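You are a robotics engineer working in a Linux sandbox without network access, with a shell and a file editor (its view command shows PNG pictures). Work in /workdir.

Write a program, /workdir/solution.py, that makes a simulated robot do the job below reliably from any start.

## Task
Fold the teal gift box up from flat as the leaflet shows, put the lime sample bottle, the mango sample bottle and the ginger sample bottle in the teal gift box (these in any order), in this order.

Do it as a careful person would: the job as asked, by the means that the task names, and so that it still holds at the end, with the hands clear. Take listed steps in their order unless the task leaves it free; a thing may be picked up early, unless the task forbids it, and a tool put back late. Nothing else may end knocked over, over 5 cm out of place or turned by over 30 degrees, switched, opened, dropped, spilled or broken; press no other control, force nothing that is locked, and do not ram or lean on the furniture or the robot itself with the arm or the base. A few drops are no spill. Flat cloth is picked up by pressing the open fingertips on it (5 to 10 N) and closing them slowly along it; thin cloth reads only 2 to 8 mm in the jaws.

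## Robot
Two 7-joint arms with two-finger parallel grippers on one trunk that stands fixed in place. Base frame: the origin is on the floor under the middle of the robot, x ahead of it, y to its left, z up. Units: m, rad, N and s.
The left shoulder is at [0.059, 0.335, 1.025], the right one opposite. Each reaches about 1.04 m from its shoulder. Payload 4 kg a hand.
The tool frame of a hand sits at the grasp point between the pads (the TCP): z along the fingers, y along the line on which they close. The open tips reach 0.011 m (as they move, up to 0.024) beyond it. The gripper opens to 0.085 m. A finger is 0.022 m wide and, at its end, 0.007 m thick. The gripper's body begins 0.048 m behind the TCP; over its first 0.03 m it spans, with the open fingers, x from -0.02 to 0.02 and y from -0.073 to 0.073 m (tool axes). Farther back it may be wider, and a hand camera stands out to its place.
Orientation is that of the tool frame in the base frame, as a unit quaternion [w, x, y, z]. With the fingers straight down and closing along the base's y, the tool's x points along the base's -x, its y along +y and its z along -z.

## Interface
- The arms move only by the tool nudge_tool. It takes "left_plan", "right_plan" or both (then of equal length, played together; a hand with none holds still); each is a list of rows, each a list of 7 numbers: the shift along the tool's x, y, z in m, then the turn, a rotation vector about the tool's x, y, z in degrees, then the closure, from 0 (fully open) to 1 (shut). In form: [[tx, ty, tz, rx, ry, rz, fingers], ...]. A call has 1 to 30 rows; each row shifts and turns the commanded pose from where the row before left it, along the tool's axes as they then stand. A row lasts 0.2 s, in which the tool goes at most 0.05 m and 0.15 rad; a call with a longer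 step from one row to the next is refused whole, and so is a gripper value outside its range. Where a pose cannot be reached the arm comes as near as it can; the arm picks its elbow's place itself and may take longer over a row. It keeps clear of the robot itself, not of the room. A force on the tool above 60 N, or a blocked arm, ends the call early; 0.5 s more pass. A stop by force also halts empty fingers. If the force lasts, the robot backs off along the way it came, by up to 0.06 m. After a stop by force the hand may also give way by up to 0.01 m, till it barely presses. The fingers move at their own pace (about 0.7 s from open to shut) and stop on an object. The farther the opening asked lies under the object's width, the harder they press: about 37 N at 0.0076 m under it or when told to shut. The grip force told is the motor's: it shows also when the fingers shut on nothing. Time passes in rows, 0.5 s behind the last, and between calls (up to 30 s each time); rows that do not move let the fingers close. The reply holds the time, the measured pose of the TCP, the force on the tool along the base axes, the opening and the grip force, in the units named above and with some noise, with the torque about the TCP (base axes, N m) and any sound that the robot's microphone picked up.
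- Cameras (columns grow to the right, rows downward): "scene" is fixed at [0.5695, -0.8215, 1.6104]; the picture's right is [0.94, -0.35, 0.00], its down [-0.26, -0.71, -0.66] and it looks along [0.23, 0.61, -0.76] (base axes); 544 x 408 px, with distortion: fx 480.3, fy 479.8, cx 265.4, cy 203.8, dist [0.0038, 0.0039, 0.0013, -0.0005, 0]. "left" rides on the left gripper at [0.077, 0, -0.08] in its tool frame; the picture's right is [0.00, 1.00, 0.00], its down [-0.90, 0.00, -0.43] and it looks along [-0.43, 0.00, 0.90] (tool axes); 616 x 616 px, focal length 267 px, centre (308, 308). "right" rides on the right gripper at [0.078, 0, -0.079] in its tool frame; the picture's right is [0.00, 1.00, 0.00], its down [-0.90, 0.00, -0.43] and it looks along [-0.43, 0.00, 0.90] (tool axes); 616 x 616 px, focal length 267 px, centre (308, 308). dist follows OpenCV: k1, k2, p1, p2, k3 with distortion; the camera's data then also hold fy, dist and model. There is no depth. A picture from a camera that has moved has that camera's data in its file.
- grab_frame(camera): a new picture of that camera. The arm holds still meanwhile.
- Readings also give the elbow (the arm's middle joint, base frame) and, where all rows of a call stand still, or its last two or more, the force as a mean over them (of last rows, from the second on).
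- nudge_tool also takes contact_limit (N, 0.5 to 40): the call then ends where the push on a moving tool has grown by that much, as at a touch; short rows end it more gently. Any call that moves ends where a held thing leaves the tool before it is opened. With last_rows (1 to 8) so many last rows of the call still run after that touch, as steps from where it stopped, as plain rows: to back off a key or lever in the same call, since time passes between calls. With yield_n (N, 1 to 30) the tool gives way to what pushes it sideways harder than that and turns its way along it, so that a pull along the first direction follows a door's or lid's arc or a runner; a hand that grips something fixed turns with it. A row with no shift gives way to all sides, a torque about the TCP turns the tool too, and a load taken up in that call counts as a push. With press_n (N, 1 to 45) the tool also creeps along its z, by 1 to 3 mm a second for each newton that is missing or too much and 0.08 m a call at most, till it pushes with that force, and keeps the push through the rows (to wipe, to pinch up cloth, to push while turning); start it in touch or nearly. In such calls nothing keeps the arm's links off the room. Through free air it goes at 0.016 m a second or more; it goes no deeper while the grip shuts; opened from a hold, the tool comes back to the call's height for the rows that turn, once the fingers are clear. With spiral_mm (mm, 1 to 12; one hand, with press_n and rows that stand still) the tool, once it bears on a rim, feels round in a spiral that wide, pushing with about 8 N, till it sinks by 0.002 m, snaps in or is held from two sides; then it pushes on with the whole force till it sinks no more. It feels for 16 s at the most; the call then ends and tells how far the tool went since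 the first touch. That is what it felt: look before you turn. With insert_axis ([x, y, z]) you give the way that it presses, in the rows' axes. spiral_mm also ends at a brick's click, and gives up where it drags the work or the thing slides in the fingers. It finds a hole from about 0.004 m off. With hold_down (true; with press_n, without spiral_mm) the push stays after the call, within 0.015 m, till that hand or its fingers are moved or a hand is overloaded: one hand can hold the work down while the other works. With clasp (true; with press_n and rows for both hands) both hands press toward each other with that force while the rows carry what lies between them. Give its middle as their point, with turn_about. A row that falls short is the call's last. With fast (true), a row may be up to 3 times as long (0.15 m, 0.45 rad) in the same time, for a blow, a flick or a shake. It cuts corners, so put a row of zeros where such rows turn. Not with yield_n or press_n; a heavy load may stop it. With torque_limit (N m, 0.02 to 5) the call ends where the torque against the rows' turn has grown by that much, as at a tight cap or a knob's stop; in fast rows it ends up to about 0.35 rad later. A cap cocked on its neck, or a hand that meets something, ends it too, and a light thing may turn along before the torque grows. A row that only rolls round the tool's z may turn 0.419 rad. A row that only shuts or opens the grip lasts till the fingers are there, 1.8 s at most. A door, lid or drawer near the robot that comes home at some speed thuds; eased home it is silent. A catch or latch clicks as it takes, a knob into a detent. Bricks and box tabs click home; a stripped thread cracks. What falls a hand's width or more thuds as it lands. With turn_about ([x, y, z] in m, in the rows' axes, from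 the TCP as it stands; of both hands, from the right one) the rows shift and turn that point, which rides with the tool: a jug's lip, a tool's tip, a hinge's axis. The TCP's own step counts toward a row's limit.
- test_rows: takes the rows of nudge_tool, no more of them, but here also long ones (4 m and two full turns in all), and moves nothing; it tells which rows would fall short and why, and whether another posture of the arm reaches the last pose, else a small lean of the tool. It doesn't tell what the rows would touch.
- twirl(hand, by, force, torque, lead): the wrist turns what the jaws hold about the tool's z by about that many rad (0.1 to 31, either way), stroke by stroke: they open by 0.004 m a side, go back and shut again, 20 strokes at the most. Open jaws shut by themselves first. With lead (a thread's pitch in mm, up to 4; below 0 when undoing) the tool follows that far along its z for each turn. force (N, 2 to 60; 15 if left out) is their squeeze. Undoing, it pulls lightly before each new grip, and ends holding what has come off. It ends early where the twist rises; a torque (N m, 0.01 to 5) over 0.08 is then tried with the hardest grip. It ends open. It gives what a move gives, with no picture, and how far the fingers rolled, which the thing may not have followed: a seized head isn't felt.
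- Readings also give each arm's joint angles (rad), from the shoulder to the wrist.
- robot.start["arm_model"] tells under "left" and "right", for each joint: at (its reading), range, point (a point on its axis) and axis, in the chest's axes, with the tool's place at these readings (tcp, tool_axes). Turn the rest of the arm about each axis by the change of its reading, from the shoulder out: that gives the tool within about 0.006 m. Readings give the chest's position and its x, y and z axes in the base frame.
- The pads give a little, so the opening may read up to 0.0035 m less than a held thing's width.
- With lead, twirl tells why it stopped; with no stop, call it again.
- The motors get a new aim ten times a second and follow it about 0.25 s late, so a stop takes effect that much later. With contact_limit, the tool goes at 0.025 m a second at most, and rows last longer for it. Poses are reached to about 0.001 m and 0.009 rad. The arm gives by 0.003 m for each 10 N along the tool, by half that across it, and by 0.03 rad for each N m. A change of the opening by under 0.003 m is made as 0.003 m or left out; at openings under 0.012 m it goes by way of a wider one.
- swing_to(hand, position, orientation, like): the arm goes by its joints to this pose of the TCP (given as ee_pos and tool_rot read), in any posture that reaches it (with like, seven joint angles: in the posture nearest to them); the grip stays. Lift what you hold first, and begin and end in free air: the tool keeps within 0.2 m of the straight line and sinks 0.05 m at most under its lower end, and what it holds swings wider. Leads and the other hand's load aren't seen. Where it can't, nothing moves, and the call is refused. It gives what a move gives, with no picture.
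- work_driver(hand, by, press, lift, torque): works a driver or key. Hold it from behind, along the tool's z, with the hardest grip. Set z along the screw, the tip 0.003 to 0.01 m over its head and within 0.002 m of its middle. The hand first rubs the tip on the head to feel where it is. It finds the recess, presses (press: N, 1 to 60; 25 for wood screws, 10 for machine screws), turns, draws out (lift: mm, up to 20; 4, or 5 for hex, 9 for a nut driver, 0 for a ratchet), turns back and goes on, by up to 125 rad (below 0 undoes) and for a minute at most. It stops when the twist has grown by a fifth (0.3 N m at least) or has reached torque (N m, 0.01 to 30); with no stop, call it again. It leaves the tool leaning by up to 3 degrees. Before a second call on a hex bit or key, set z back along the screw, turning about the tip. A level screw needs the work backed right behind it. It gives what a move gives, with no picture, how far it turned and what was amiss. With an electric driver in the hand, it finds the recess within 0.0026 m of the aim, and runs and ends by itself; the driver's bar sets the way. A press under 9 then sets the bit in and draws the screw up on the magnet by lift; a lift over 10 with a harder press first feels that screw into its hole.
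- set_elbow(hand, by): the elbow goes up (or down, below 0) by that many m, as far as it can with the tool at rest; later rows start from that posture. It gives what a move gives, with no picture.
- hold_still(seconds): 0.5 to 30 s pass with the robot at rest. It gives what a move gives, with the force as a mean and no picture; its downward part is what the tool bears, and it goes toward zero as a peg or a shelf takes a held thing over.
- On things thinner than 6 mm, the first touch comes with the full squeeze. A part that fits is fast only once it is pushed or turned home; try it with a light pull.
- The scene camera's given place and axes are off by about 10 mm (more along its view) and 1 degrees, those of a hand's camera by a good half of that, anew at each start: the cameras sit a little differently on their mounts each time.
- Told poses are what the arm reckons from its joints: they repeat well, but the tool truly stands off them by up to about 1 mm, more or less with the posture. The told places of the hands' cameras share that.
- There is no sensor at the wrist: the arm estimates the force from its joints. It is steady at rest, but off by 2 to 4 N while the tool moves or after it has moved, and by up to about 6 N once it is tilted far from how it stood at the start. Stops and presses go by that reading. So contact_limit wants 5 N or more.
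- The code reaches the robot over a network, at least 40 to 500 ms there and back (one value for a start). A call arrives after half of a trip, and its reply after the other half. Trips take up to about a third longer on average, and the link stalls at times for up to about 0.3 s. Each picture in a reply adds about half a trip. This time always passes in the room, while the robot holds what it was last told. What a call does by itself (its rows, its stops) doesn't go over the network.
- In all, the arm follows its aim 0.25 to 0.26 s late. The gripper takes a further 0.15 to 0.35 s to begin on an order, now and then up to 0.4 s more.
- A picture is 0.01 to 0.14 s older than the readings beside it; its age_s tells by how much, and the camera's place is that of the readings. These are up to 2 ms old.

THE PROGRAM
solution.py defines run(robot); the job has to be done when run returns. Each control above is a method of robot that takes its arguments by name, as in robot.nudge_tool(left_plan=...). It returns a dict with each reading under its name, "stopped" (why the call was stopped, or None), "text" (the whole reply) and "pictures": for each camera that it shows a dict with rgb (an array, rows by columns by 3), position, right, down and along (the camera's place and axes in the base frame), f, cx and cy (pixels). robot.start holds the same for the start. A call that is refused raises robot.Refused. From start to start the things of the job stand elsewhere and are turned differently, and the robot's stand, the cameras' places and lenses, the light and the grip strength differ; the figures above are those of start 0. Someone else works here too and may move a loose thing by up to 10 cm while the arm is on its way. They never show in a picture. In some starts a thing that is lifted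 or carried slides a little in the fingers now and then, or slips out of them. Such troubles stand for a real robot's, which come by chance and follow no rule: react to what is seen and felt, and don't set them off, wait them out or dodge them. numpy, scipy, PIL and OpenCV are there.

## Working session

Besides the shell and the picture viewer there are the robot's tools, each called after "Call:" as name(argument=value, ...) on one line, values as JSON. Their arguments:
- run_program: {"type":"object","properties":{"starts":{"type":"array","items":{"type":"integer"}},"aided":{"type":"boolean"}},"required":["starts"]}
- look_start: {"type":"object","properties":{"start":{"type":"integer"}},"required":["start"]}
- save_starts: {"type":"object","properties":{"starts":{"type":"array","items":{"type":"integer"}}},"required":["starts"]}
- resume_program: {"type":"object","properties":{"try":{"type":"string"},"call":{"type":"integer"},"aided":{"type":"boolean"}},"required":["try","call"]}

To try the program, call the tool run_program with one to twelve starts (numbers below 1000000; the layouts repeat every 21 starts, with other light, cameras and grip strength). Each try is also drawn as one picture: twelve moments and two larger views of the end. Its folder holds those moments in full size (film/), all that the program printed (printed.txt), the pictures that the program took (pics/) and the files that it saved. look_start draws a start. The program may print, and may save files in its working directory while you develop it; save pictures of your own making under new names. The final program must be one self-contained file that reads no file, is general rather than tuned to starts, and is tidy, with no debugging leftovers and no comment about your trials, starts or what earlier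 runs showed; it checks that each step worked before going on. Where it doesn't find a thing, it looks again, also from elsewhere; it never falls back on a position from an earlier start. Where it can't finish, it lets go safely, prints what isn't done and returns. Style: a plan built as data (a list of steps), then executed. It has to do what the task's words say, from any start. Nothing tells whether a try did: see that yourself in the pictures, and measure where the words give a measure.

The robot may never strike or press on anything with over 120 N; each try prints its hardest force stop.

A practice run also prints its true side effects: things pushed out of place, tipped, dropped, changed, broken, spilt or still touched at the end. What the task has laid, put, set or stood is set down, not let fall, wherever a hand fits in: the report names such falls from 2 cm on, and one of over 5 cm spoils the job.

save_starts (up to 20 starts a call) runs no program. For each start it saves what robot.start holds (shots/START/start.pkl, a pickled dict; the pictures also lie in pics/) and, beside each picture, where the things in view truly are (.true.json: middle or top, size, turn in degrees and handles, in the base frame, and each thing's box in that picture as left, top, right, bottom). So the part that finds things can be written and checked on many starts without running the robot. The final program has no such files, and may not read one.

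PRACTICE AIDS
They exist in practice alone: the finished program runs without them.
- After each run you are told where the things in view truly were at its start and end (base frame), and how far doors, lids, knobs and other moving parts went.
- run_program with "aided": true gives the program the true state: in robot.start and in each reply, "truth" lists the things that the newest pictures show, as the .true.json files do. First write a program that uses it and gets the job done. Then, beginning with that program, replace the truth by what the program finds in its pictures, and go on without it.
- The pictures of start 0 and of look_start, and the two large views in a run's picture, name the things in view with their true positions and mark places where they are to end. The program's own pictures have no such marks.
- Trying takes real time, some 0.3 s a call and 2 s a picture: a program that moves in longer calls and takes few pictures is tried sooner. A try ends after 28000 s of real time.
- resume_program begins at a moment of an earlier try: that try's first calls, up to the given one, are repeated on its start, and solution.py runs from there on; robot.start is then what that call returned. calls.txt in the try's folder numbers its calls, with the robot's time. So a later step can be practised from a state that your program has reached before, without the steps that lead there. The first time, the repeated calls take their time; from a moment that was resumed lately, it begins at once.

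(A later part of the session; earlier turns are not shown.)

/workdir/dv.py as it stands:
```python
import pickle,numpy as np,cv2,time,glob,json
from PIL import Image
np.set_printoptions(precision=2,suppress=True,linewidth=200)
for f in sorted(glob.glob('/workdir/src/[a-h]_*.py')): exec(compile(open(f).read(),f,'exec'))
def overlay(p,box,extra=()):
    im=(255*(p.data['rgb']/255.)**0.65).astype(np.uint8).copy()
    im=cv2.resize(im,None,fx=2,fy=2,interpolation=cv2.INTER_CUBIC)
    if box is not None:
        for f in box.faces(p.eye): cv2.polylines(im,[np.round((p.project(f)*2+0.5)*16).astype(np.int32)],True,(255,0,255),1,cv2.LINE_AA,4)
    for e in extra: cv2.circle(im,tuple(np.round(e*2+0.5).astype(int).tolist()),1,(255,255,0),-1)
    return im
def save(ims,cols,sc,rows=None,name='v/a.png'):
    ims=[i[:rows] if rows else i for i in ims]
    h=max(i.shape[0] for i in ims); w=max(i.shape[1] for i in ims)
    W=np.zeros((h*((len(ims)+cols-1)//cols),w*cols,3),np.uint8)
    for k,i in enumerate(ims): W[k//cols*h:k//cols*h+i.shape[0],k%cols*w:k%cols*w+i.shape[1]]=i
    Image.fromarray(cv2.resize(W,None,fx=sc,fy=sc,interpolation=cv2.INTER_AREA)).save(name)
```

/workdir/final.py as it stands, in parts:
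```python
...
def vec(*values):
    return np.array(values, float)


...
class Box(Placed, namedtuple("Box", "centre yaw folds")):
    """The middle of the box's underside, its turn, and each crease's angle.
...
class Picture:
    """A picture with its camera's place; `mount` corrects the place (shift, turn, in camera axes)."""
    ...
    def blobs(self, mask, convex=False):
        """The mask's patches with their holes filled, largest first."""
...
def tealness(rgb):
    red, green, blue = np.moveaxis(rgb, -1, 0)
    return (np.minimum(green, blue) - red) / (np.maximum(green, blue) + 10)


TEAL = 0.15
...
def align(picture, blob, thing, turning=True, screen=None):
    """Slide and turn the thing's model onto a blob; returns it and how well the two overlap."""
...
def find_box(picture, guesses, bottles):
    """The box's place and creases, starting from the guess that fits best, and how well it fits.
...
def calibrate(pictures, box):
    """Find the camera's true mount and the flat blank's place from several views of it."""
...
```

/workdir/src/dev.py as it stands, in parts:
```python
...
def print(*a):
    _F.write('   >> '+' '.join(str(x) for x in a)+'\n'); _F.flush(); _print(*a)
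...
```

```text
truly, at the start (base frame, m): teal gift box middle [0.675, -0.115, 0.723], turned -90.0 degrees; lime sample bottle middle [0.689, 0.287, 0.768], turned -93.0 degrees; teal gift box inside top [0.679, -0.115, 0.725], turned -90.0 degrees; mango sample bottle middle [0.751, 0.166, 0.768], turned -32.0 degrees; ginger sample bottle middle [0.879, -0.385, 0.768], turned 101.0 degrees; teal gift box right front ear middle [0.591, -0.252, 0.723], turned to 0.0 degrees (shut 90.0, open 0.0); teal gift box front wall middle [0.589, -0.115, 0.723], turned to 0.0 degrees (shut 90.0, open 0.0); teal gift box right outer wall middle [0.675, -0.253, 0.723], turned to 0.0 degrees (shut 90.0, open 0.0); teal gift box right wall top middle [0.675, -0.28, 0.723], turned to 0.0 degrees (shut 90.0, open 0.0); teal gift box left front ear middle [0.591, 0.022, 0.723], turned to 0.0 degrees (shut 90.0, open 0.0); teal gift box right inner wall middle [0.675, -0.307, 0.723], turned to 0.0 degrees (shut 90.0, open 0.0); teal gift box left inner wall middle [0.675, 0.077, 0.723], turned to 0.0 degrees (shut 90.0, open 0.0); teal gift box left wall top middle [0.675, 0.05, 0.723], turned to 0.0 degrees (shut 90.0, open 0.0); teal gift box left outer wall middle [0.675, 0.022, 0.723], turned to 0.0 degrees (shut 90.0, open 0.0); bamboo board middle [0.73, -0.115, 0.722], turned -90.0 degrees; teal gift box right back ear middle [0.759, -0.252, 0.723], turned to 0.0 degrees (shut 90.0, open 0.0)
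truly, at the end (base frame, m): teal gift box middle [0.66, -0.115, 0.723], turned -90.0 degrees; lime sample bottle middle [0.637, -0.064, 0.771], turned -93.0 degrees; teal gift box inside top [0.664, -0.115, 0.725], turned -90.0 degrees; mango sample bottle middle [0.684, -0.116, 0.771], turned -24.0 degrees; ginger sample bottle middle [0.638, -0.168, 0.771], turned 100.0 degrees; teal gift box right wall top middle [0.66, -0.225, 0.771], turned to 92.2 degrees (shut 90.0, open 0.0); teal gift box right outer wall middle [0.66, -0.228, 0.748], turned to 89.4 degrees (shut 90.0, open 0.0); teal gift box front wall middle [0.598, -0.115, 0.748], turned to 89.8 degrees (shut 90.0, open 0.0); teal gift box back wall middle [0.721, -0.115, 0.748], turned to 89.7 degrees (shut 90.0, open 0.0); teal gift box left wall top middle [0.659, -0.005, 0.771], turned to 92.4 degrees (shut 90.0, open 0.0)
truly, parts that move: teal gift box right front ear turns from 90 (shut) to 0 (open) degrees: 0 at the start, -76 to 166.5 on the way, 89.5 at the end; teal gift box front wall turns from 90 (shut) to 0 (open) degrees: 0 at the start, 0 to 160.5 on the way, 89.8 at the end; teal gift box right outer wall turns from 90 (shut) to 0 (open) degrees: 0 at the start, 0 to 90.6 on the way, 89.4 at the end; teal gift box right wall top turns from 90 (shut) to 0 (open) degrees: 0 at the start, 0 to 97.6 on the way, 92.2 at the end; teal gift box left front ear turns from 90 (shut) to 0 (open) degrees: 0 at the start, -76 to 172 on the way, 89.5 at the end; teal gift box right inner wall turns from 90 (shut) to 0 (open) degrees: 0 at the start, 0 to 108.5 on the way, 87 at the end; teal gift box left inner wall turns from 90 (shut) to 0 (open) degrees: 0 at the start, 0 to 108.1 on the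 way, 86.8 at the end; teal gift box left wall top turns from 90 (shut) to 0 (open) degrees: 0 at the start, -0.1 to 98.1 on the way, 92.4 at the end
The box is folded and holds the three bottles.

start 104: the program ran to its end; ended at 738 s after 269 calls; force stops 0; side effects: none; picture: runs/039_start104/film.png
truly, at the start (base frame, m): teal gift box middle [0.675, -0.115, 0.723], turned -90.0 degrees; lime sample bottle middle [0.796, 0.224, 0.768], turned 142.0 degrees; teal gift box inside top [0.679, -0.115, 0.725], turned -90.0 degrees; mango sample bottle middle [0.708, 0.279, 0.768], turned -151.0 degrees; ginger sample bottle middle [0.85, -0.499, 0.768], turned -80.0 degrees; teal gift box right front ear middle [0.591, -0.252, 0.723], turned to 0.0 degrees (shut 90.0, open 0.0); teal gift box left front ear middle [0.591, 0.022, 0.723], turned to 0.0 degrees (shut 90.0, open 0.0); teal gift box front wall middle [0.589, -0.115, 0.723], turned to 0.0 degrees (shut 90.0, open 0.0); teal gift box left inner wall middle [0.675, 0.077, 0.723], turned to 0.0 degrees (shut 90.0, open 0.0); teal gift box right outer wall middle [0.675, -0.253, 0.723], turned to 0.0 degrees (shut 90.0, open 0.0); teal gift box left wall top middle [0.675, 0.05, 0.723], turned to 0.0 degrees (shut 90.0, open 0.0); teal gift box right wall top middle [0.675, -0.28, 0.723], turned to 0.0 degrees (shut 90.0, open 0.0); teal gift box right inner wall middle [0.675, -0.307, 0.723], turned to 0.0 degrees (shut 90.0, open 0.0); teal gift box left outer wall middle [0.675, 0.023, 0.723], turned to 0.0 degrees (shut 90.0, open 0.0); teal gift box right back ear middle [0.759, -0.252, 0.723], turned to 0.0 degrees (shut 90.0, open 0.0); bamboo board middle [0.73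, -0.115, 0.722], turned -90.0 degrees
truly, at the end (base frame, m): teal gift box middle [0.66, -0.114, 0.723], turned -90.0 degrees; lime sample bottle middle [0.682, -0.113, 0.771], turned 125.0 degrees; mango sample bottle middle [0.634, -0.061, 0.771], turned -151.0 degrees; ginger sample bottle middle [0.637, -0.167, 0.771], turned -73.0 degrees; teal gift box right wall top middle [0.66, -0.224, 0.771], turned to 92.1 degrees (shut 90.0, open 0.0); teal gift box right outer wall middle [0.66, -0.227, 0.748], turned to 89.4 degrees (shut 90.0, open 0.0); teal gift box front wall middle [0.598, -0.114, 0.748], turned to 89.9 degrees (shut 90.0, open 0.0); teal gift box back wall middle [0.721, -0.113, 0.748], turned to 89.7 degrees (shut 90.0, open 0.0); teal gift box left wall top middle [0.659, -0.004, 0.771], turned to 92.3 degrees (shut 90.0, open 0.0)
truly, parts that move: teal gift box right front ear turns from 90 (shut) to 0 (open) degrees: 0 at the start, -75.2 to 167.8 on the way, 89.5 at the end; teal gift box left front ear turns from 90 (shut) to 0 (open) degrees: 0 at the start, -75.2 to 171.1 on the way, 89.5 at the end; teal gift box front wall turns from 90 (shut) to 0 (open) degrees: 0 at the start, 0 to 160.3 on the way, 89.9 at the end; teal gift box left inner wall turns from 90 (shut) to 0 (open) degrees: 0 at the start, 0 to 108.9 on the way, 86.8 at the end; teal gift box right outer wall turns from 90 (shut) to 0 (open) degrees: 0 at the start, 0 to 90.6 on the way, 89.4 at the end; teal gift box left wall top turns from 90 (shut) to 0 (open) degrees: 0 at the start, 0 to 98 on the way, 92.3 at the end; teal gift box right wall top turns from 90 (shut) to 0 (open) degrees: 0 at the start, 0 to 93.7 on the way, 92.1 at the end; teal gift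 box right inner wall turns from 90 (shut) to 0 (open) degrees: 0 at the start, 0 to 109.7 on the way, 87.1 at the end
The box is folded and holds the three bottles.

start 105: the program ran to its end; ended at 631 s after 266 calls; force stops 0; side effects: none; picture: runs/039_start105/film.png
truly, at the start (base frame, m): teal gift box middle [0.675, -0.165, 0.723], turned -90.0 degrees; lime sample bottle middle [0.672, 0.194, 0.768], turned -5.0 degrees; teal gift box inside top [0.679, -0.165, 0.725], turned -90.0 degrees; mango sample bottle middle [0.768, 0.238, 0.768], turned 52.0 degrees; ginger sample bottle middle [0.791, -0.437, 0.768], turned 42.0 degrees; teal gift box right front ear middle [0.591, -0.302, 0.723], turned to 0.0 degrees (shut 90.0, open 0.0); teal gift box right inner wall middle [0.675, -0.357, 0.723], turned to 0.0 degrees (shut 90.0, open 0.0); teal gift box right wall top middle [0.675, -0.33, 0.723], turned to 0.0 degrees (shut 90.0, open 0.0); teal gift box right outer wall middle [0.675, -0.303, 0.723], turned to 0.0 degrees (shut 90.0, open 0.0); teal gift box left front ear middle [0.591, -0.028, 0.723], turned to 0.0 degrees (shut 90.0, open 0.0); teal gift box left inner wall middle [0.675, 0.026, 0.723], turned to 0.0 degrees (shut 90.0, open 0.0); teal gift box front wall middle [0.589, -0.165, 0.723], turned to 0.0 degrees (shut 90.0, open 0.0); teal gift box left wall top middle [0.675, 0.0, 0.723], turned to 0.0 degrees (shut 90.0, open 0.0); teal gift box left outer wall middle [0.675, -0.028, 0.723], turned to 0.0 degrees (shut 90.0, open 0.0); teal gift box right back ear middle [0.759, -0.302, 0.723], turned to 0.0 degrees (shut 90.0, open 0.0); teal gift box left back ear middle [0.759, -0.028, 0.723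], turned to 0.0 degrees (shut 90.0, open 0.0)
truly, at the end (base frame, m): teal gift box middle [0.662, -0.165, 0.723], turned -90.0 degrees; lime sample bottle middle [0.687, -0.164, 0.771], turned 9.0 degrees; teal gift box inside top [0.666, -0.165, 0.725], turned -90.0 degrees; mango sample bottle middle [0.639, -0.112, 0.771], turned 61.0 degrees; ginger sample bottle middle [0.641, -0.218, 0.771], turned 51.0 degrees; teal gift box right wall top middle [0.663, -0.275, 0.771], turned to 92.1 degrees (shut 90.0, open 0.0); teal gift box front wall middle [0.6, -0.165, 0.748], turned to 89.7 degrees (shut 90.0, open 0.0); teal gift box right outer wall middle [0.663, -0.278, 0.748], turned to 89.4 degrees (shut 90.0, open 0.0); teal gift box right inner wall middle [0.663, -0.271, 0.748], turned to 87.0 degrees (shut 90.0, open 0.0); teal gift box back wall middle [0.724, -0.164, 0.748], turned to 89.7 degrees (shut 90.0, open 0.0); teal gift box left wall top middle [0.661, -0.055, 0.771], turned to 92.3 degrees (shut 90.0, open 0.0); teal gift box left inner wall middle [0.661, -0.058, 0.748], turned to 86.8 degrees (shut 90.0, open 0.0); teal gift box left outer wall middle [0.661, -0.051, 0.748], turned to 89.4 degrees (shut 90.0, open 0.0); bamboo board middle [0.731, -0.165, 0.722], turned -90.0 degrees
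truly, parts that move: teal gift box right front ear turns from 90 (shut) to 0 (open) degrees: 0 at the start, -75.2 to 167.5 on the way, 89.5 at the end; teal gift box right inner wall turns from 90 (shut) to 0 (open) degrees: 0 at the start, 0 to 109 on the way, 87 at the end; teal gift box right wall top turns from 90 (shut) to 0 (open) degrees: 0 at the start, 0 to 96.9 on the way, 92.1 at the end; teal gift box right outer wall turns from 90 (shut) to 0 (open) degrees: 0 at the start, 0 to 90.6 on the way, 89.4 at the end; teal gift box left front ear turns from 90 (shut) to 0 (open) degrees: 0 at the start, -75.2 to 171.2 on the way, 89.5 at the end; teal gift box left inner wall turns from 90 (shut) to 0 (open) degrees: 0 at the start, 0 to 109.6 on the way, 86.8 at the end; teal gift box front wall turns from 90 (shut) to 0 (open) degrees: 0 at the start, 0 to 160.3 on the way, 89.7 at the end; teal gift box left wall top turns from 90 (shut) to 0 (open) degrees: 0 at the start, 0 to 97.5 on the way, 92.3 at the end
The box is folded and holds the three bottles.

start 106: the program ran to its end; ended at 657 s after 271 calls; force stops 0; side effects: none; picture: runs/039_start106/film.png
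truly, at the start (base frame, m): teal gift box middle [0.671, -0.132, 0.723], turned -90.0 degrees; lime sample bottle middle [0.774, 0.281, 0.768], turned 123.0 degrees; teal gift box inside top [0.675, -0.132, 0.725], turned -90.0 degrees; mango sample bottle middle [0.743, 0.16, 0.768], turned -130.0 degrees; ginger sample bottle middle [0.841, -0.279, 0.768], turned 41.0 degrees; teal gift box right front ear middle [0.587, -0.269, 0.723], turned to 0.0 degrees (shut 90.0, open 0.0); teal gift box front wall middle [0.586, -0.132, 0.723], turned to 0.0 degrees (shut 90.0, open 0.0); teal gift box right outer wall middle [0.671, -0.27, 0.723], turned to 0.0 degrees (shut 90.0, open 0.0); teal gift box right wall top middle [0.671, -0.297, 0.723], turned to 0.0 degrees (shut 90.0, open 0.0); teal gift box right inner wall middle [0.671, -0.324, 0.723], turned to 0.0 degrees (shut 90.0, open 0.0); teal gift box right back ear middle [0.756, -0.269, 0.723], turned to 0.0 degrees (shut 90.0, open 0.0); bamboo board middle [0.726, -0.132, 0.722], turned -90.0 degrees; teal gift box back wall middle [0.757, -0.132, 0.723], turned to 0.0 degrees (shut 90.0, open 0.0); teal gift box left front ear middle [0.587, 0.004, 0.723], turned to 0.0 degrees (shut 90.0, open 0.0); teal gift box left outer wall middle [0.671, 0.005, 0.723], turned to 0.0 degrees (shut 90.0, open 0.0); teal gift box left wall top middle [0.671, 0.033, 0.723], turned to 0.0 degrees (shut 90.0, open 0.0)
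truly, at the end (base frame, m): teal gift box middle [0.657, -0.132, 0.723], turned -90.0 degrees; lime sample bottle middle [0.637, -0.078, 0.771], turned 123.0 degrees; mango sample bottle middle [0.682, -0.132, 0.771], turned -122.0 degrees; ginger sample bottle middle [0.635, -0.185, 0.771], turned 41.0 degrees; teal gift box right wall top middle [0.656, -0.242, 0.771], turned to 92.1 degrees (shut 90.0, open 0.0); teal gift box right outer wall middle [0.656, -0.246, 0.748], turned to 89.4 degrees (shut 90.0, open 0.0); teal gift box right inner wall middle [0.656, -0.239, 0.748], turned to 87.0 degrees (shut 90.0, open 0.0); teal gift box front wall middle [0.595, -0.132, 0.748], turned to 89.7 degrees (shut 90.0, open 0.0); teal gift box back wall middle [0.719, -0.133, 0.748], turned to 89.7 degrees (shut 90.0, open 0.0); teal gift box left wall top middle [0.658, -0.022, 0.771], turned to 92.3 degrees (shut 90.0, open 0.0); teal gift box left inner wall middle [0.658, -0.026, 0.748], turned to 86.8 degrees (shut 90.0, open 0.0); teal gift box left outer wall middle [0.658, -0.019, 0.748], turned to 89.4 degrees (shut 90.0, open 0.0); bamboo board middle [0.727, -0.132, 0.722], turned -90.0 degrees
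truly, parts that move: teal gift box right front ear turns from 90 (shut) to 0 (open) degrees: 0 at the start, -75.7 to 168.7 on the way, 89.5 at the end; teal gift box front wall turns from 90 (shut) to 0 (open) degrees: 0 at the start, 0 to 160.4 on the way, 89.7 at the end; teal gift box right outer wall turns from 90 (shut) to 0 (open) degrees: 0 at the start, 0 to 90.6 on the way, 89.4 at the end; teal gift box right wall top turns from 90 (shut) to 0 (open) degrees: 0 at the start, 0 to 97.3 on the way, 92.1 at the end; teal gift box right inner wall turns from 90 (shut) to 0 (open) degrees: 0 at the start, 0 to 109.7 on the way, 87 at the end; teal gift box right back ear turns from 90 (shut) to 0 (open) degrees: 0 at the start, -76.2 to 169.4 on the way, 89.5 at the end; teal gift box back wall turns from 90 (shut) to 0 (open) degrees: 0 at the start, 0 to 160.5 on the way, 89.7 at the end; teal gift box left front ear turns from 90 (shut) to 0 (open) degrees: 0 at the start, -75.7 to 170.8 on the way, 89.5 at the end
The box is folded and holds the three bottles.

start 107: the program ran to its end; ended at 659 s after 270 calls; force stops 0; side effects: none; picture: runs/039_start107/film.png
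truly, at the start (base frame, m): teal gift box middle [0.675, -0.115, 0.723], turned -90.0 degrees; lime sample bottle middle [0.875, 0.041, 0.768], turned 162.0 degrees; teal gift box inside top [0.679, -0.115, 0.725], turned -90.0 degrees; mango sample bottle middle [0.746, 0.303, 0.768], turned 174.0 degrees; ginger sample bottle middle [0.833, -0.127, 0.768], turned 151.0 degrees; teal gift box right front ear middle [0.591, -0.252, 0.723], turned to 0.0 degrees (shut 90.0, open 0.0); teal gift box front wall middle [0.589, -0.115, 0.723], turned to 0.0 degrees (shut 90.0, open 0.0); teal gift box right outer wall middle [0.675, -0.253, 0.723], turned to 0.0 degrees (shut 90.0, open 0.0); teal gift box right wall top middle [0.675, -0.28, 0.723], turned to 0.0 degrees (shut 90.0, open 0.0); teal gift box right inner wall middle [0.675, -0.307, 0.723], turned to 0.0 degrees (shut 90.0, open 0.0); teal gift box left front ear middle [0.591, 0.022, 0.723], turned to 0.0 degrees (shut 90.0, open 0.0); teal gift box right back ear middle [0.759, -0.252, 0.723], turned to 0.0 degrees (shut 90.0, open 0.0); bamboo board middle [0.73, -0.115, 0.722], turned -90.0 degrees; teal gift box left inner wall middle [0.675, 0.077, 0.723], turned to 0.0 degrees (shut 90.0, open 0.0); teal gift box back wall middle [0.761, -0.115, 0.723], turned to 0.0 degrees (shut 90.0, open 0.0); teal gift box left wall top middle [0.675, 0.05, 0.723], turned to 0.0 degrees (shut 90.0, open 0.0)
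truly, at the end (base frame, m): teal gift box middle [0.66, -0.051, 0.723], turned -90.0 degrees; lime sample bottle middle [0.683, -0.05, 0.771], turned -179.0 degrees; mango sample bottle middle [0.635, 0.003, 0.771], turned 176.0 degrees; ginger sample bottle middle [0.638, -0.103, 0.771], turned 138.0 degrees; teal gift box right wall top middle [0.66, -0.161, 0.771], turned to 92.1 degrees (shut 90.0, open 0.0); teal gift box right outer wall middle [0.66, -0.164, 0.748], turned to 89.4 degrees (shut 90.0, open 0.0); teal gift box right inner wall middle [0.66, -0.157, 0.748], turned to 87.1 degrees (shut 90.0, open 0.0); teal gift box front wall middle [0.598, -0.051, 0.748], turned to 89.7 degrees (shut 90.0, open 0.0); teal gift box left wall top middle [0.66, 0.06, 0.771], turned to 92.4 degrees (shut 90.0, open 0.0); teal gift box left outer wall middle [0.66, 0.063, 0.748], turned to 89.4 degrees (shut 90.0, open 0.0)
truly, parts that move: teal gift box right front ear turns from 90 (shut) to 0 (open) degrees: 0 at the start, -75.4 to 166.2 on the way, 89.5 at the end; teal gift box front wall turns from 90 (shut) to 0 (open) degrees: 0 at the start, 0 to 160.4 on the way, 89.7 at the end; teal gift box right outer wall turns from 90 (shut) to 0 (open) degrees: 0 at the start, 0 to 90.6 on the way, 89.4 at the end; teal gift box right wall top turns from 90 (shut) to 0 (open) degrees: 0 at the start, 0 to 97.5 on the way, 92.1 at the end; teal gift box right inner wall turns from 90 (shut) to 0 (open) degrees: 0 at the start, 0 to 108.7 on the way, 87.1 at the end; teal gift box left front ear turns from 90 (shut) to 0 (open) degrees: 0 at the start, -75.4 to 172 on the way, 89.5 at the end; teal gift box right back ear turns from 90 (shut) to 0 (open) degrees: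 0 at the start, -76.6 to 172 on the way, 89.5 at the end; teal gift box left inner wall turns from 90 (shut) to 0 (open) degrees: 0 at the start, 0 to 109.4 on the way, 86.8 at the end
The box is folded and holds the three bottles.

start 108: the program ran to its end; ended at 671 s after 260 calls; force stops 0; side effects: none; picture: runs/039_start108/film.png
truly, at the start (base frame, m): teal gift box middle [0.678, -0.049, 0.723], turned -90.0 degrees; lime sample bottle middle [0.655, 0.288, 0.768], turned -9.0 degrees; teal gift box inside top [0.682, -0.049, 0.725], turned -90.0 degrees; mango sample bottle middle [0.824, 0.232, 0.768], turned 136.0 degrees; ginger sample bottle middle [0.875, -0.075, 0.768], turned 170.0 degrees; teal gift box right front ear middle [0.593, -0.186, 0.723], turned to 0.0 degrees (shut 90.0, open 0.0); teal gift box front wall middle [0.592, -0.049, 0.723], turned to 0.0 degrees (shut 90.0, open 0.0); teal gift box right outer wall middle [0.678, -0.187, 0.723], turned to 0.0 degrees (shut 90.0, open 0.0); teal gift box right wall top middle [0.678, -0.214, 0.723], turned to 0.0 degrees (shut 90.0, open 0.0); teal gift box right inner wall middle [0.678, -0.241, 0.723], turned to 0.0 degrees (shut 90.0, open 0.0); teal gift box right back ear middle [0.762, -0.186, 0.723], turned to 0.0 degrees (shut 90.0, open 0.0); teal gift box left inner wall middle [0.678, 0.142, 0.723], turned to 0.0 degrees (shut 90.0, open 0.0); teal gift box left front ear middle [0.593, 0.087, 0.723], turned to 0.0 degrees (shut 90.0, open 0.0); bamboo board middle [0.733, -0.049, 0.722], turned -90.0 degrees; teal gift box left wall top middle [0.678, 0.115, 0.723], turned to 0.0 degrees (shut 90.0, open 0.0); teal gift box back wall middle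 [0.763, -0.049, 0.723], turned to 0.0 degrees (shut 90.0, open 0.0)
truly, at the end (base frame, m): teal gift box middle [0.664, -0.051, 0.723], turned -91.0 degrees; lime sample bottle middle [0.643, 0.001, 0.771], turned -5.0 degrees; mango sample bottle middle [0.687, -0.052, 0.771], turned 142.0 degrees; ginger sample bottle middle [0.641, -0.103, 0.771], turned 154.0 degrees; teal gift box right wall top middle [0.662, -0.161, 0.771], turned to 92.2 degrees (shut 90.0, open 0.0); teal gift box right outer wall middle [0.662, -0.164, 0.748], turned to 89.4 degrees (shut 90.0, open 0.0); teal gift box right inner wall middle [0.662, -0.157, 0.748], turned to 87.0 degrees (shut 90.0, open 0.0); teal gift box front wall middle [0.602, -0.05, 0.748], turned to 89.7 degrees (shut 90.0, open 0.0); teal gift box left wall top middle [0.666, 0.059, 0.771], turned to 92.2 degrees (shut 90.0, open 0.0); teal gift box left outer wall middle [0.666, 0.063, 0.748], turned to 89.4 degrees (shut 90.0, open 0.0)
truly, parts that move: teal gift box right front ear turns from 90 (shut) to 0 (open) degrees: 0 at the start, -76.5 to 167.7 on the way, 89.5 at the end; teal gift box front wall turns from 90 (shut) to 0 (open) degrees: 0 at the start, 0 to 160.5 on the way, 89.7 at the end; teal gift box right outer wall turns from 90 (shut) to 0 (open) degrees: 0 at the start, 0 to 90.6 on the way, 89.4 at the end; teal gift box right wall top turns from 90 (shut) to 0 (open) degrees: 0 at the start, 0 to 97.5 on the way, 92.2 at the end; teal gift box right inner wall turns from 90 (shut) to 0 (open) degrees: 0 at the start, 0 to 106.8 on the way, 87 at the end; teal gift box right back ear turns from 90 (shut) to 0 (open) degrees: 0 at the start, -76.2 to 170.3 on the way, 89.5 at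 the end; teal gift box left inner wall turns from 90 (shut) to 0 (open) degrees: 0 at the start, 0 to 108.2 on the way, 86.9 at the end; teal gift box left front ear turns from 90 (shut) to 0 (open) degrees: 0 at the start, -76.5 to 172 on the way, 89.5 at the end
The box is folded and holds the three bottles.

start 109: the program ran to its end; ended at 429 s after 177 calls; force stops 0; side effects: none; picture: runs/039_start109/film.png
truly, at the start (base frame, m): teal gift box middle [0.675, -0.165, 0.723], turned -90.0 degrees; lime sample bottle middle [0.669, 0.147, 0.768], turned -22.0 degrees; teal gift box inside top [0.679, -0.165, 0.725], turned -90.0 degrees; mango sample bottle middle [0.744, 0.252, 0.768], turned -24.0 degrees; ginger sample bottle middle [0.875, -0.425, 0.768], turned -124.0 degrees; teal gift box right front ear middle [0.591, -0.302, 0.723], turned to 0.0 degrees (shut 90.0, open 0.0); teal gift box right inner wall middle [0.675, -0.357, 0.723], turned to 0.0 degrees (shut 90.0, open 0.0); teal gift box right wall top middle [0.675, -0.33, 0.723], turned to 0.0 degrees (shut 90.0, open 0.0); teal gift box left front ear middle [0.591, -0.028, 0.723], turned to 0.0 degrees (shut 90.0, open 0.0); teal gift box right outer wall middle [0.675, -0.303, 0.723], turned to 0.0 degrees (shut 90.0, open 0.0); teal gift box left inner wall middle [0.675, 0.026, 0.723], turned to 0.0 degrees (shut 90.0, open 0.0); teal gift box left wall top middle [0.675, 0.0, 0.723], turned to 0.0 degrees (shut 90.0, open 0.0); teal gift box left outer wall middle [0.675, -0.028, 0.723], turned to 0.0 degrees (shut 90.0, open 0.0); teal gift box front wall middle [0.589, -0.165, 0.723], turned to 0.0 degrees (shut 90.0, open 0.0); teal gift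 box right back ear middle [0.759, -0.302, 0.723], turned to 0.0 degrees (shut 90.0, open 0.0); teal gift box left back ear middle [0.759, -0.028, 0.723], turned to 0.0 degrees (shut 90.0, open 0.0)
truly, at the end (base frame, m): teal gift box middle [0.611, -0.164, 0.723], turned -60.0 degrees; lime sample bottle middle [0.67, 0.147, 0.768], turned -22.0 degrees; teal gift box inside top [0.614, -0.162, 0.725], turned -60.0 degrees; mango sample bottle middle [0.745, 0.252, 0.768], turned -24.0 degrees; ginger sample bottle middle [0.875, -0.425, 0.768], turned -124.0 degrees; teal gift box front wall middle [0.555, -0.196, 0.748], turned to 83.5 degrees (shut 90.0, open 0.0); teal gift box right front ear middle [0.607, -0.318, 0.744], turned to -34.4 degrees (shut 90.0, open 0.0); teal gift box left front ear middle [0.523, -0.085, 0.749], turned to 86.5 degrees (shut 90.0, open 0.0); teal gift box right outer wall middle [0.679, -0.284, 0.724], turned to 0.2 degrees (shut 90.0, open 0.0); teal gift box right wall top middle [0.692, -0.307, 0.724], turned to -0.0 degrees (shut 90.0, open 0.0); teal gift box right inner wall middle [0.705, -0.331, 0.724], turned to -0.0 degrees (shut 90.0, open 0.0); teal gift box back wall middle [0.666, -0.132, 0.748], turned to 84.3 degrees (shut 90.0, open 0.0); teal gift box left back ear middle [0.587, -0.048, 0.749], turned to 84.8 degrees (shut 90.0, open 0.0); teal gift box left outer wall middle [0.543, -0.044, 0.724], turned to 0.1 degrees (shut 90.0, open 0.0); teal gift box right back ear middle [0.745, -0.24, 0.745], turned to -34.9 degrees (shut 90.0, open 0.0); teal gift box left wall top middle [0.529, -0.021, 0.724], turned to 0.0 degrees (shut 90.0, open 0.0)
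truly, parts that move: teal gift box right front ear turns from 90 (shut) to 0 (open) degrees: 0 at the start, -73.9 to 0.1 on the way, -34.4 at the end; teal gift box right inner wall turns from 90 (shut) to 0 (open) degrees: 0 at the start, 0 to 0 on the way, -0 at the end; teal gift box right wall top turns from 90 (shut) to 0 (open) degrees: 0 at the start, 0 to 0 on the way, -0 at the end; teal gift box left front ear turns from 90 (shut) to 0 (open) degrees: 0 at the start, -73.9 to 170.1 on the way, 86.5 at the end; teal gift box right outer wall turns from 90 (shut) to 0 (open) degrees: 0 at the start, 0 to 0.3 on the way, 0.2 at the end; teal gift box left inner wall turns from 90 (shut) to 0 (open) degrees: 0 at the start, 0 to 0 on the way, 0 at the end; teal gift box left wall top turns from 90 (shut) to 0 (open) degrees: 0 at the start, 0 to 0.1 on the way, 0 at the end; teal gift box left outer wall turns from 90 (shut) to 0 (open) degrees: 0 at the start, 0 to 0.5 on the way, 0.1 at the end
Stopped (no attempt to bring the box into place succeeded). Not done: fold in the other two ears; roll the first end over its ears and lock it; roll the second end over its ears and lock it; set the box back on the board; put the first bottle in the box; put the second bottle in the box; put the third bottle in the box

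start 110: the program ran to its end; ended at 451 s after 186 calls; force stops 0; side effects: none; picture: runs/039_start110/film.png
truly, at the start (base frame, m): teal gift box middle [0.675, -0.215, 0.723], turned -90.0 degrees; lime sample bottle middle [0.87, -0.119, 0.768], turned -158.0 degrees; teal gift box inside top [0.679, -0.215, 0.725], turned -90.0 degrees; mango sample bottle middle [0.825, 0.01, 0.768], turned -65.0 degrees; ginger sample bottle middle [0.727, -0.469, 0.768], turned 63.0 degrees; teal gift box right inner wall middle [0.675, -0.407, 0.723], turned to 0.0 degrees (shut 90.0, open 0.0); teal gift box right front ear middle [0.591, -0.352, 0.723], turned to 0.0 degrees (shut 90.0, open 0.0); teal gift box right wall top middle [0.675, -0.38, 0.723], turned to 0.0 degrees (shut 90.0, open 0.0); teal gift box right outer wall middle [0.675, -0.353, 0.723], turned to 0.0 degrees (shut 90.0, open 0.0); teal gift box left front ear middle [0.591, -0.078, 0.723], turned to 0.0 degrees (shut 90.0, open 0.0); teal gift box right back ear middle [0.759, -0.352, 0.723], turned to 0.0 degrees (shut 90.0, open 0.0); teal gift box left inner wall middle [0.675, -0.024, 0.723], turned to 0.0 degrees (shut 90.0, open 0.0); teal gift box left wall top middle [0.675, -0.05, 0.723], turned to 0.0 degrees (shut 90.0, open 0.0); teal gift box left outer wall middle [0.675, -0.078, 0.723], turned to 0.0 degrees (shut 90.0, open 0.0); teal gift box front wall middle [0.589, -0.215, 0.723], turned to 0.0 degrees (shut 90.0, open 0.0); bamboo board middle [0.73, -0.215, 0.722], turned -90.0 degrees
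truly, at the end (base frame, m): teal gift box middle [0.611, -0.196, 0.723], turned -60.0 degrees; lime sample bottle middle [0.871, -0.119, 0.768], turned -158.0 degrees; teal gift box inside top [0.614, -0.194, 0.725], turned -60.0 degrees; mango sample bottle middle [0.826, 0.01, 0.768], turned -65.0 degrees; ginger sample bottle middle [0.727, -0.469, 0.768], turned 63.0 degrees; teal gift box front wall middle [0.555, -0.228, 0.748], turned to 83.5 degrees (shut 90.0, open 0.0); teal gift box right front ear middle [0.609, -0.35, 0.744], turned to -34.1 degrees (shut 90.0, open 0.0); teal gift box left front ear middle [0.522, -0.118, 0.749], turned to 86.8 degrees (shut 90.0, open 0.0); teal gift box right outer wall middle [0.68, -0.315, 0.724], turned to 0.5 degrees (shut 90.0, open 0.0); teal gift box back wall middle [0.666, -0.164, 0.748], turned to 84.4 degrees (shut 90.0, open 0.0); teal gift box left back ear middle [0.586, -0.08, 0.749], turned to 85.7 degrees (shut 90.0, open 0.0); teal gift box right wall top middle [0.694, -0.338, 0.724], turned to -0.0 degrees (shut 90.0, open 0.0); teal gift box left outer wall middle [0.541, -0.077, 0.724], turned to 0.3 degrees (shut 90.0, open 0.0); teal gift box right inner wall middle [0.707, -0.361, 0.724], turned to -0.0 degrees (shut 90.0, open 0.0); teal gift box left wall top middle [0.528, -0.053, 0.724], turned to 0.0 degrees (shut 90.0, open 0.0); teal gift box right back ear middle [0.744, -0.273, 0.745], turned to -28.2 degrees (shut 90.0, open 0.0)
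truly, parts that move: teal gift box right inner wall turns from 90 (shut) to 0 (open) degrees: 0 at the start, 0 to 0 on the way, -0 at the end; teal gift box right front ear turns from 90 (shut) to 0 (open) degrees: 0 at the start, -69.4 to 0 on the way, -34.1 at the end; teal gift box right wall top turns from 90 (shut) to 0 (open) degrees: 0 at the start, 0 to 0 on the way, -0 at the end; teal gift box right outer wall turns from 90 (shut) to 0 (open) degrees: 0 at the start, 0 to 0.6 on the way, 0.5 at the end; teal gift box left front ear turns from 90 (shut) to 0 (open) degrees: 0 at the start, -69.4 to 172 on the way, 86.8 at the end; teal gift box right back ear turns from 90 (shut) to 0 (open) degrees: 0 at the start, -74.2 to 0 on the way, -28.2 at the end; teal gift box left inner wall turns from 90 (shut) to 0 (open) degrees: 0 at the start, 0 to 0 on the way, -0 at the end; teal gift box left wall top turns from 90 (shut) to 0 (open) degrees: 0 at the start, 0 to 0 on the way, 0 at the end
Stopped (no attempt to bring the box into place succeeded). Not done: fold in the other two ears; roll the first end over its ears and lock it; roll the second end over its ears and lock it; set the box back on the board; put the first bottle in the box; put the second bottle in the box; put the third bottle in the box

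start 111: the program ran to its end; ended at 705 s after 273 calls; force stops 0; side effects: none; picture: runs/039_start111/film.png
truly, at the start (base frame, m): teal gift box middle [0.675, -0.065, 0.723], turned -90.0 degrees; lime sample bottle middle [0.762, 0.337, 0.768], turned 84.0 degrees; teal gift box inside top [0.679, -0.065, 0.725], turned -90.0 degrees; mango sample bottle middle [0.709, 0.225, 0.768], turned 1.0 degrees; ginger sample bottle middle [0.839, -0.35, 0.768], turned -153.0 degrees; teal gift box right front ear middle [0.591, -0.202, 0.723], turned to 0.0 degrees (shut 90.0, open 0.0); teal gift box front wall middle [0.589, -0.065, 0.723], turned to 0.0 degrees (shut 90.0, open 0.0); teal gift box right outer wall middle [0.675, -0.203, 0.723], turned to 0.0 degrees (shut 90.0, open 0.0); teal gift box right wall top middle [0.675, -0.23, 0.723], turned to 0.0 degrees (shut 90.0, open 0.0); teal gift box right inner wall middle [0.675, -0.257, 0.723], turned to 0.0 degrees (shut 90.0, open 0.0); teal gift box left front ear middle [0.591, 0.072, 0.723], turned to 0.0 degrees (shut 90.0, open 0.0); teal gift box right back ear middle [0.759, -0.202, 0.723], turned to 0.0 degrees (shut 90.0, open 0.0); teal gift box left inner wall middle [0.675, 0.126, 0.723], turned to 0.0 degrees (shut 90.0, open 0.0); teal gift box left wall top middle [0.675, 0.1, 0.723], turned to 0.0 degrees (shut 90.0, open 0.0); bamboo board middle [0.73, -0.065, 0.722], turned -90.0 degrees; teal gift box left outer wall middle [0.675, 0.072, 0.723], turned to 0.0 degrees (shut 90.0, open 0.0)
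truly, at the end (base frame, m): teal gift box middle [0.663, -0.065, 0.723], turned -90.0 degrees; lime sample bottle middle [0.643, -0.013, 0.771], turned 82.0 degrees; mango sample bottle middle [0.689, -0.066, 0.771], turned 8.0 degrees; ginger sample bottle middle [0.641, -0.118, 0.771], turned -151.0 degrees; teal gift box right wall top middle [0.663, -0.175, 0.771], turned to 92.2 degrees (shut 90.0, open 0.0); teal gift box right outer wall middle [0.663, -0.179, 0.748], turned to 89.4 degrees (shut 90.0, open 0.0); teal gift box front wall middle [0.601, -0.065, 0.748], turned to 89.7 degrees (shut 90.0, open 0.0); teal gift box left wall top middle [0.663, 0.045, 0.771], turned to 92.4 degrees (shut 90.0, open 0.0); teal gift box left inner wall middle [0.663, 0.041, 0.748], turned to 86.8 degrees (shut 90.0, open 0.0)
truly, parts that move: teal gift box right front ear turns from 90 (shut) to 0 (open) degrees: 0 at the start, -76.8 to 169.3 on the way, 89.5 at the end; teal gift box front wall turns from 90 (shut) to 0 (open) degrees: 0 at the start, 0 to 160.6 on the way, 89.7 at the end; teal gift box right outer wall turns from 90 (shut) to 0 (open) degrees: 0 at the start, 0 to 90.6 on the way, 89.4 at the end; teal gift box right wall top turns from 90 (shut) to 0 (open) degrees: 0 at the start, 0 to 97.8 on the way, 92.2 at the end; teal gift box right inner wall turns from 90 (shut) to 0 (open) degrees: 0 at the start, 0 to 109.4 on the way, 87 at the end; teal gift box left front ear turns from 90 (shut) to 0 (open) degrees: 0 at the start, -76.8 to 170.8 on the way, 89.5 at the end; teal gift box right back ear turns from 90 (shut) to 0 (open) degrees: 0 at the start, -76.3 to 169.7 on the way, 89.5 at the end; teal gift box left inner wall turns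 from 90 (shut) to 0 (open) degrees: 0 at the start, 0 to 107.9 on the way, 86.8 at the end
The box is folded and holds the three bottles.
```

```bash
cd /workdir; ls runs/039_start102 runs/039_start102/pics | head -80; sed -n 95,180p runs/039_start102/calls.txt | cut -c1-160
```

```text
runs/039_start102:
calls.txt
film
film.png
pics
printed.txt
solution.py

runs/039_start102/pics:
000_left.json
000_left.png
000_right.json
000_right.png
000_scene.json
000_scene.png
005_left.json
005_left.png
008_left.json
008_left.png
011_left.json
011_left.png
014_left.json
014_left.png
018_right.json
018_right.png
021_right.json
021_right.png
024_right.json
024_right.png
026_right.json
026_right.png
030_left.json
030_left.png
033_left.json
033_left.png
037_right.json
037_right.png
040_right.json
040_right.png
043_right.json
043_right.png
046_right.json
046_right.png
056_right.json
056_right.png
060_right.json
060_right.png
075_right.json
075_right.png
079_right.json
079_right.png
088_right.json
088_right.png
092_right.json
092_right.png
107_right.json
107_right.png
110_right.json
110_right.png
120_right.json
120_right.png
123_right.json
123_right.png
139_right.json
139_right.png
143_right.json
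143_right.png
152_right.json
152_right.png
155_right.json
155_right.png
164_right.json
164_right.png
167_right.json
167_right.png
176_right.json
176_right.png
180_right.json
180_right.png
189_right.json
95 259.8 s nudge_tool
96 260.0 s grab_frame
97 263.2 s nudge_tool
98 265.4 s nudge_tool
99 266.9 s nudge_tool
100 271.4 s swing_to
101 275.7 s nudge_tool
102 277.6 s nudge_tool
103 282.1 s nudge_tool
104 284.0 s nudge_tool
105 286.4 s nudge_tool
106 287.6 s nudge_tool
107 289.1 s nudge_tool
108 293.6 s swing_to
109 295.0 s swing_to
110 295.2 s grab_frame
111 300.9 s swing_to
112 302.2 s nudge_tool
113 302.4 s grab_frame
114 305.2 s nudge_tool
115 307.3 s nudge_tool
116 314.2 s nudge_tool
117 315.3 s nudge_tool
118 316.6 s nudge_tool
119 318.2 s nudge_tool
120 322.5 s swing_to
121 322.7 s grab_frame
122 328.2 s swing_to
123 329.5 s nudge_tool
124 329.8 s grab_frame
125 332.6 s nudge_tool
126 334.1 s nudge_tool
127 340.8 s nudge_tool
128 341.9 s nudge_tool
129 343.2 s nudge_tool
130 344.9 s nudge_tool
131 349.2 s swing_to
132 349.4 s grab_frame
133 354.9 s swing_to
134 356.2 s nudge_tool
135 356.4 s grab_frame
136 359.2 s nudge_tool
137 361.1 s nudge_tool
138 368.0 s nudge_tool
139 369.2 s nudge_tool
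140 370.7 s nudge_tool
141 372.4 s nudge_tool
142 376.7 s swing_to
143 376.9 s grab_frame
144 382.5 s swing_to
145 383.8 s nudge_tool
146 384.0 s grab_frame
147 386.8 s nudge_tool
148 388.2 s nudge_tool
149 395.1 s nudge_tool
150 396.2 s nudge_tool
151 397.7 s nudge_tool
152 399.6 s nudge_tool
153 403.9 s swing_to
154 404.1 s grab_frame
155 409.6 s swing_to
156 410.9 s nudge_tool
157 411.1 s grab_frame
158 413.9 s nudge_tool
159 415.4 s nudge_tool
160 422.1 s nudge_tool
161 423.2 s nudge_tool
162 424.7 s nudge_tool
163 426.6 s nudge_tool
164 430.8 s swing_to
165 431.1 s grab_frame
166 436.6 s swing_to
167 437.9 s nudge_tool
168 438.1 s grab_frame
169 440.9 s nudge_tool
170 442.4 s nudge_tool
171 449.1 s nudge_tool
172 450.2 s nudge_tool
173 451.7 s nudge_tool
174 453.4 s nudge_tool
175 457.7 s swing_to
176 457.9 s grab_frame
177 460.2 s swing_to
```

View /workdir/runs/039_start102/film.png

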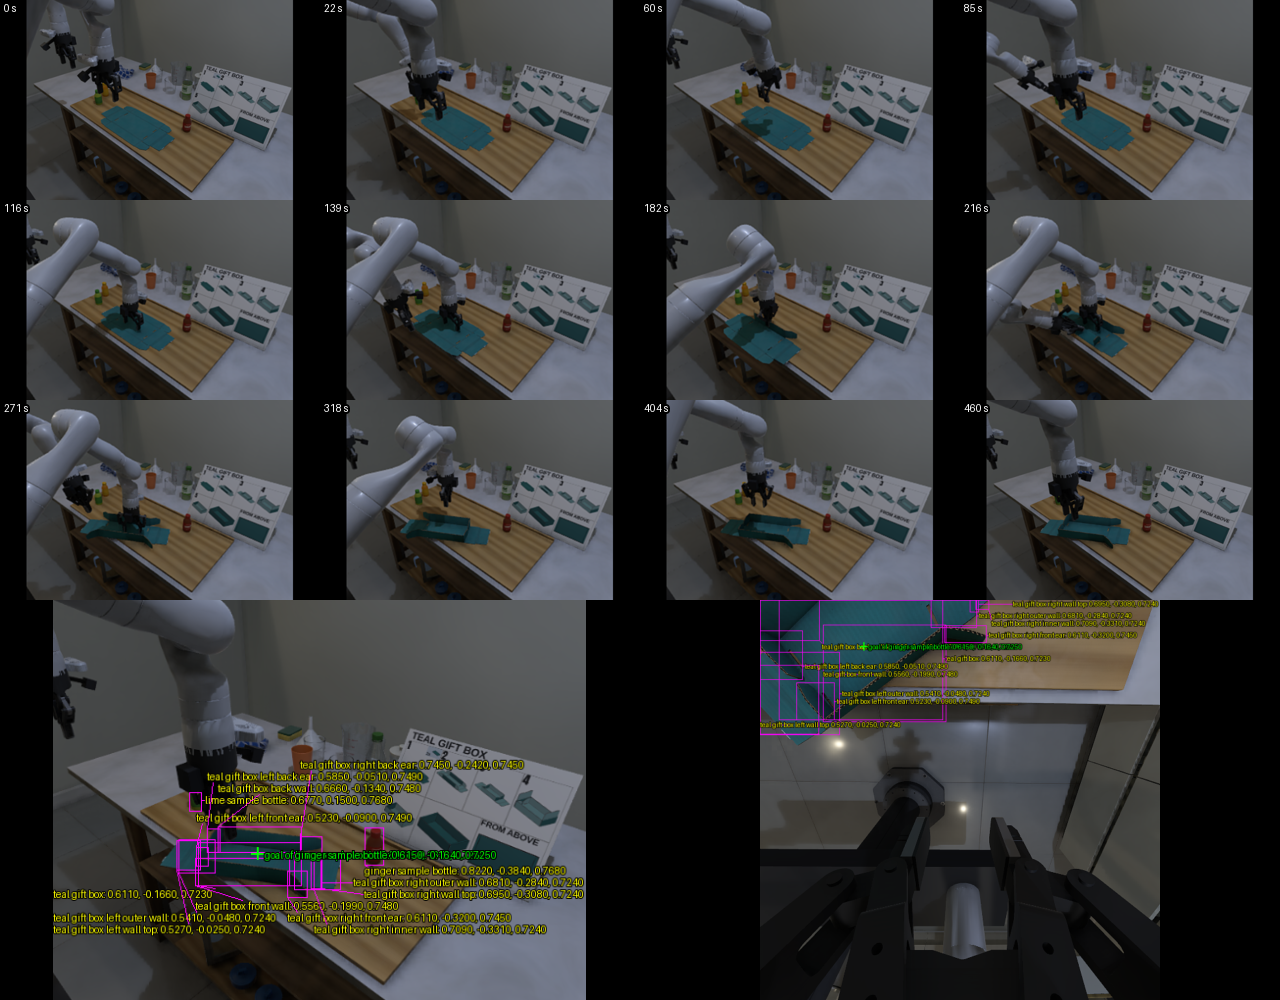

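```bash
cd /workdir && cat runs/039_start102/pics/120_right.json; cat > t12.py <<'EOF'
from dv import *
import sys
def load(d,n):
    f=glob.glob(f'{d}/pics/{n:03d}_*.png')[0]; j=json.load(open(f[:-3]+'json'))
    j={k:(np.array(v,float) if isinstance(v,list) else v) for k,v in j.items()}
    j['rgb']=np.array(Image.open(f).convert('RGB')); return j
if __name__=='__main__':
    d='runs/039_start102'
    pics=[Picture(load(d,n)) for n in (18,21,24,26)]
    b,mount,e=calibrate(pics,Box(vec(0.675,-0.165,0.722),0.0,{})); print(b,mount)
    folds={('wall',-1,0):84.,('wall',1,0):84.,('ear',-1,1):87.,('ear',1,1):86.,('ear',-1,-1):-42,('ear',1,-1):-42}
    ims=[]
    for n in (120,139,152,164,176):
        p=Picture(load(d,n),mount); blob=p.blobs(tealness(p.rgb)>TEAL)[0]
        for yaw in (30,210):
            g=Box(vec(0.61,-0.165,b.centre[2]),yaw,folds); a,f=align(p,blob,g); print(n,yaw,round(a.yaw,1),round(f,3),round(f-abs(a.yaw-yaw)/500,3), round(find_box(p,[g],[])[1],3))
            if n in (120,139): ims.append(overlay(p,a)[100:800,150:1100])
    save(ims,2,0.6)
EOF
python3 t12.py
```

```text
{"position": [0.6401, -0.1474, 0.9995], "right": [0.5082, -0.8613, -0.0023], "down": [-0.7773, -0.4598, 0.4295], "along": [-0.371, -0.2165, -0.903], "f": 267.4, "cx": 308.0, "cy": 308.0, "age_s": 0.046}Box(centre=array([ 0.67, -0.17,  0.72]), yaw=np.float64(0.3795652618587718), folds={}) [-0.    0.01  0.01  0.01  0.02 -0.01]
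120 30 30.8 0.97 0.968 0.974
120 210 211.1 0.97 0.968 0.973
139 30 30.4 0.961 0.96 0.981
139 210 210.8 0.962 0.96 0.974
152 30 31.1 0.963 0.961 0.971
152 210 211.6 0.961 0.958 0.973
164 30 30.4 0.968 0.967 0.979
164 210 210.8 0.966 0.965 0.975
176 30 31.2 0.964 0.961 0.974
176 210 211.5 0.964 0.961 0.976
```

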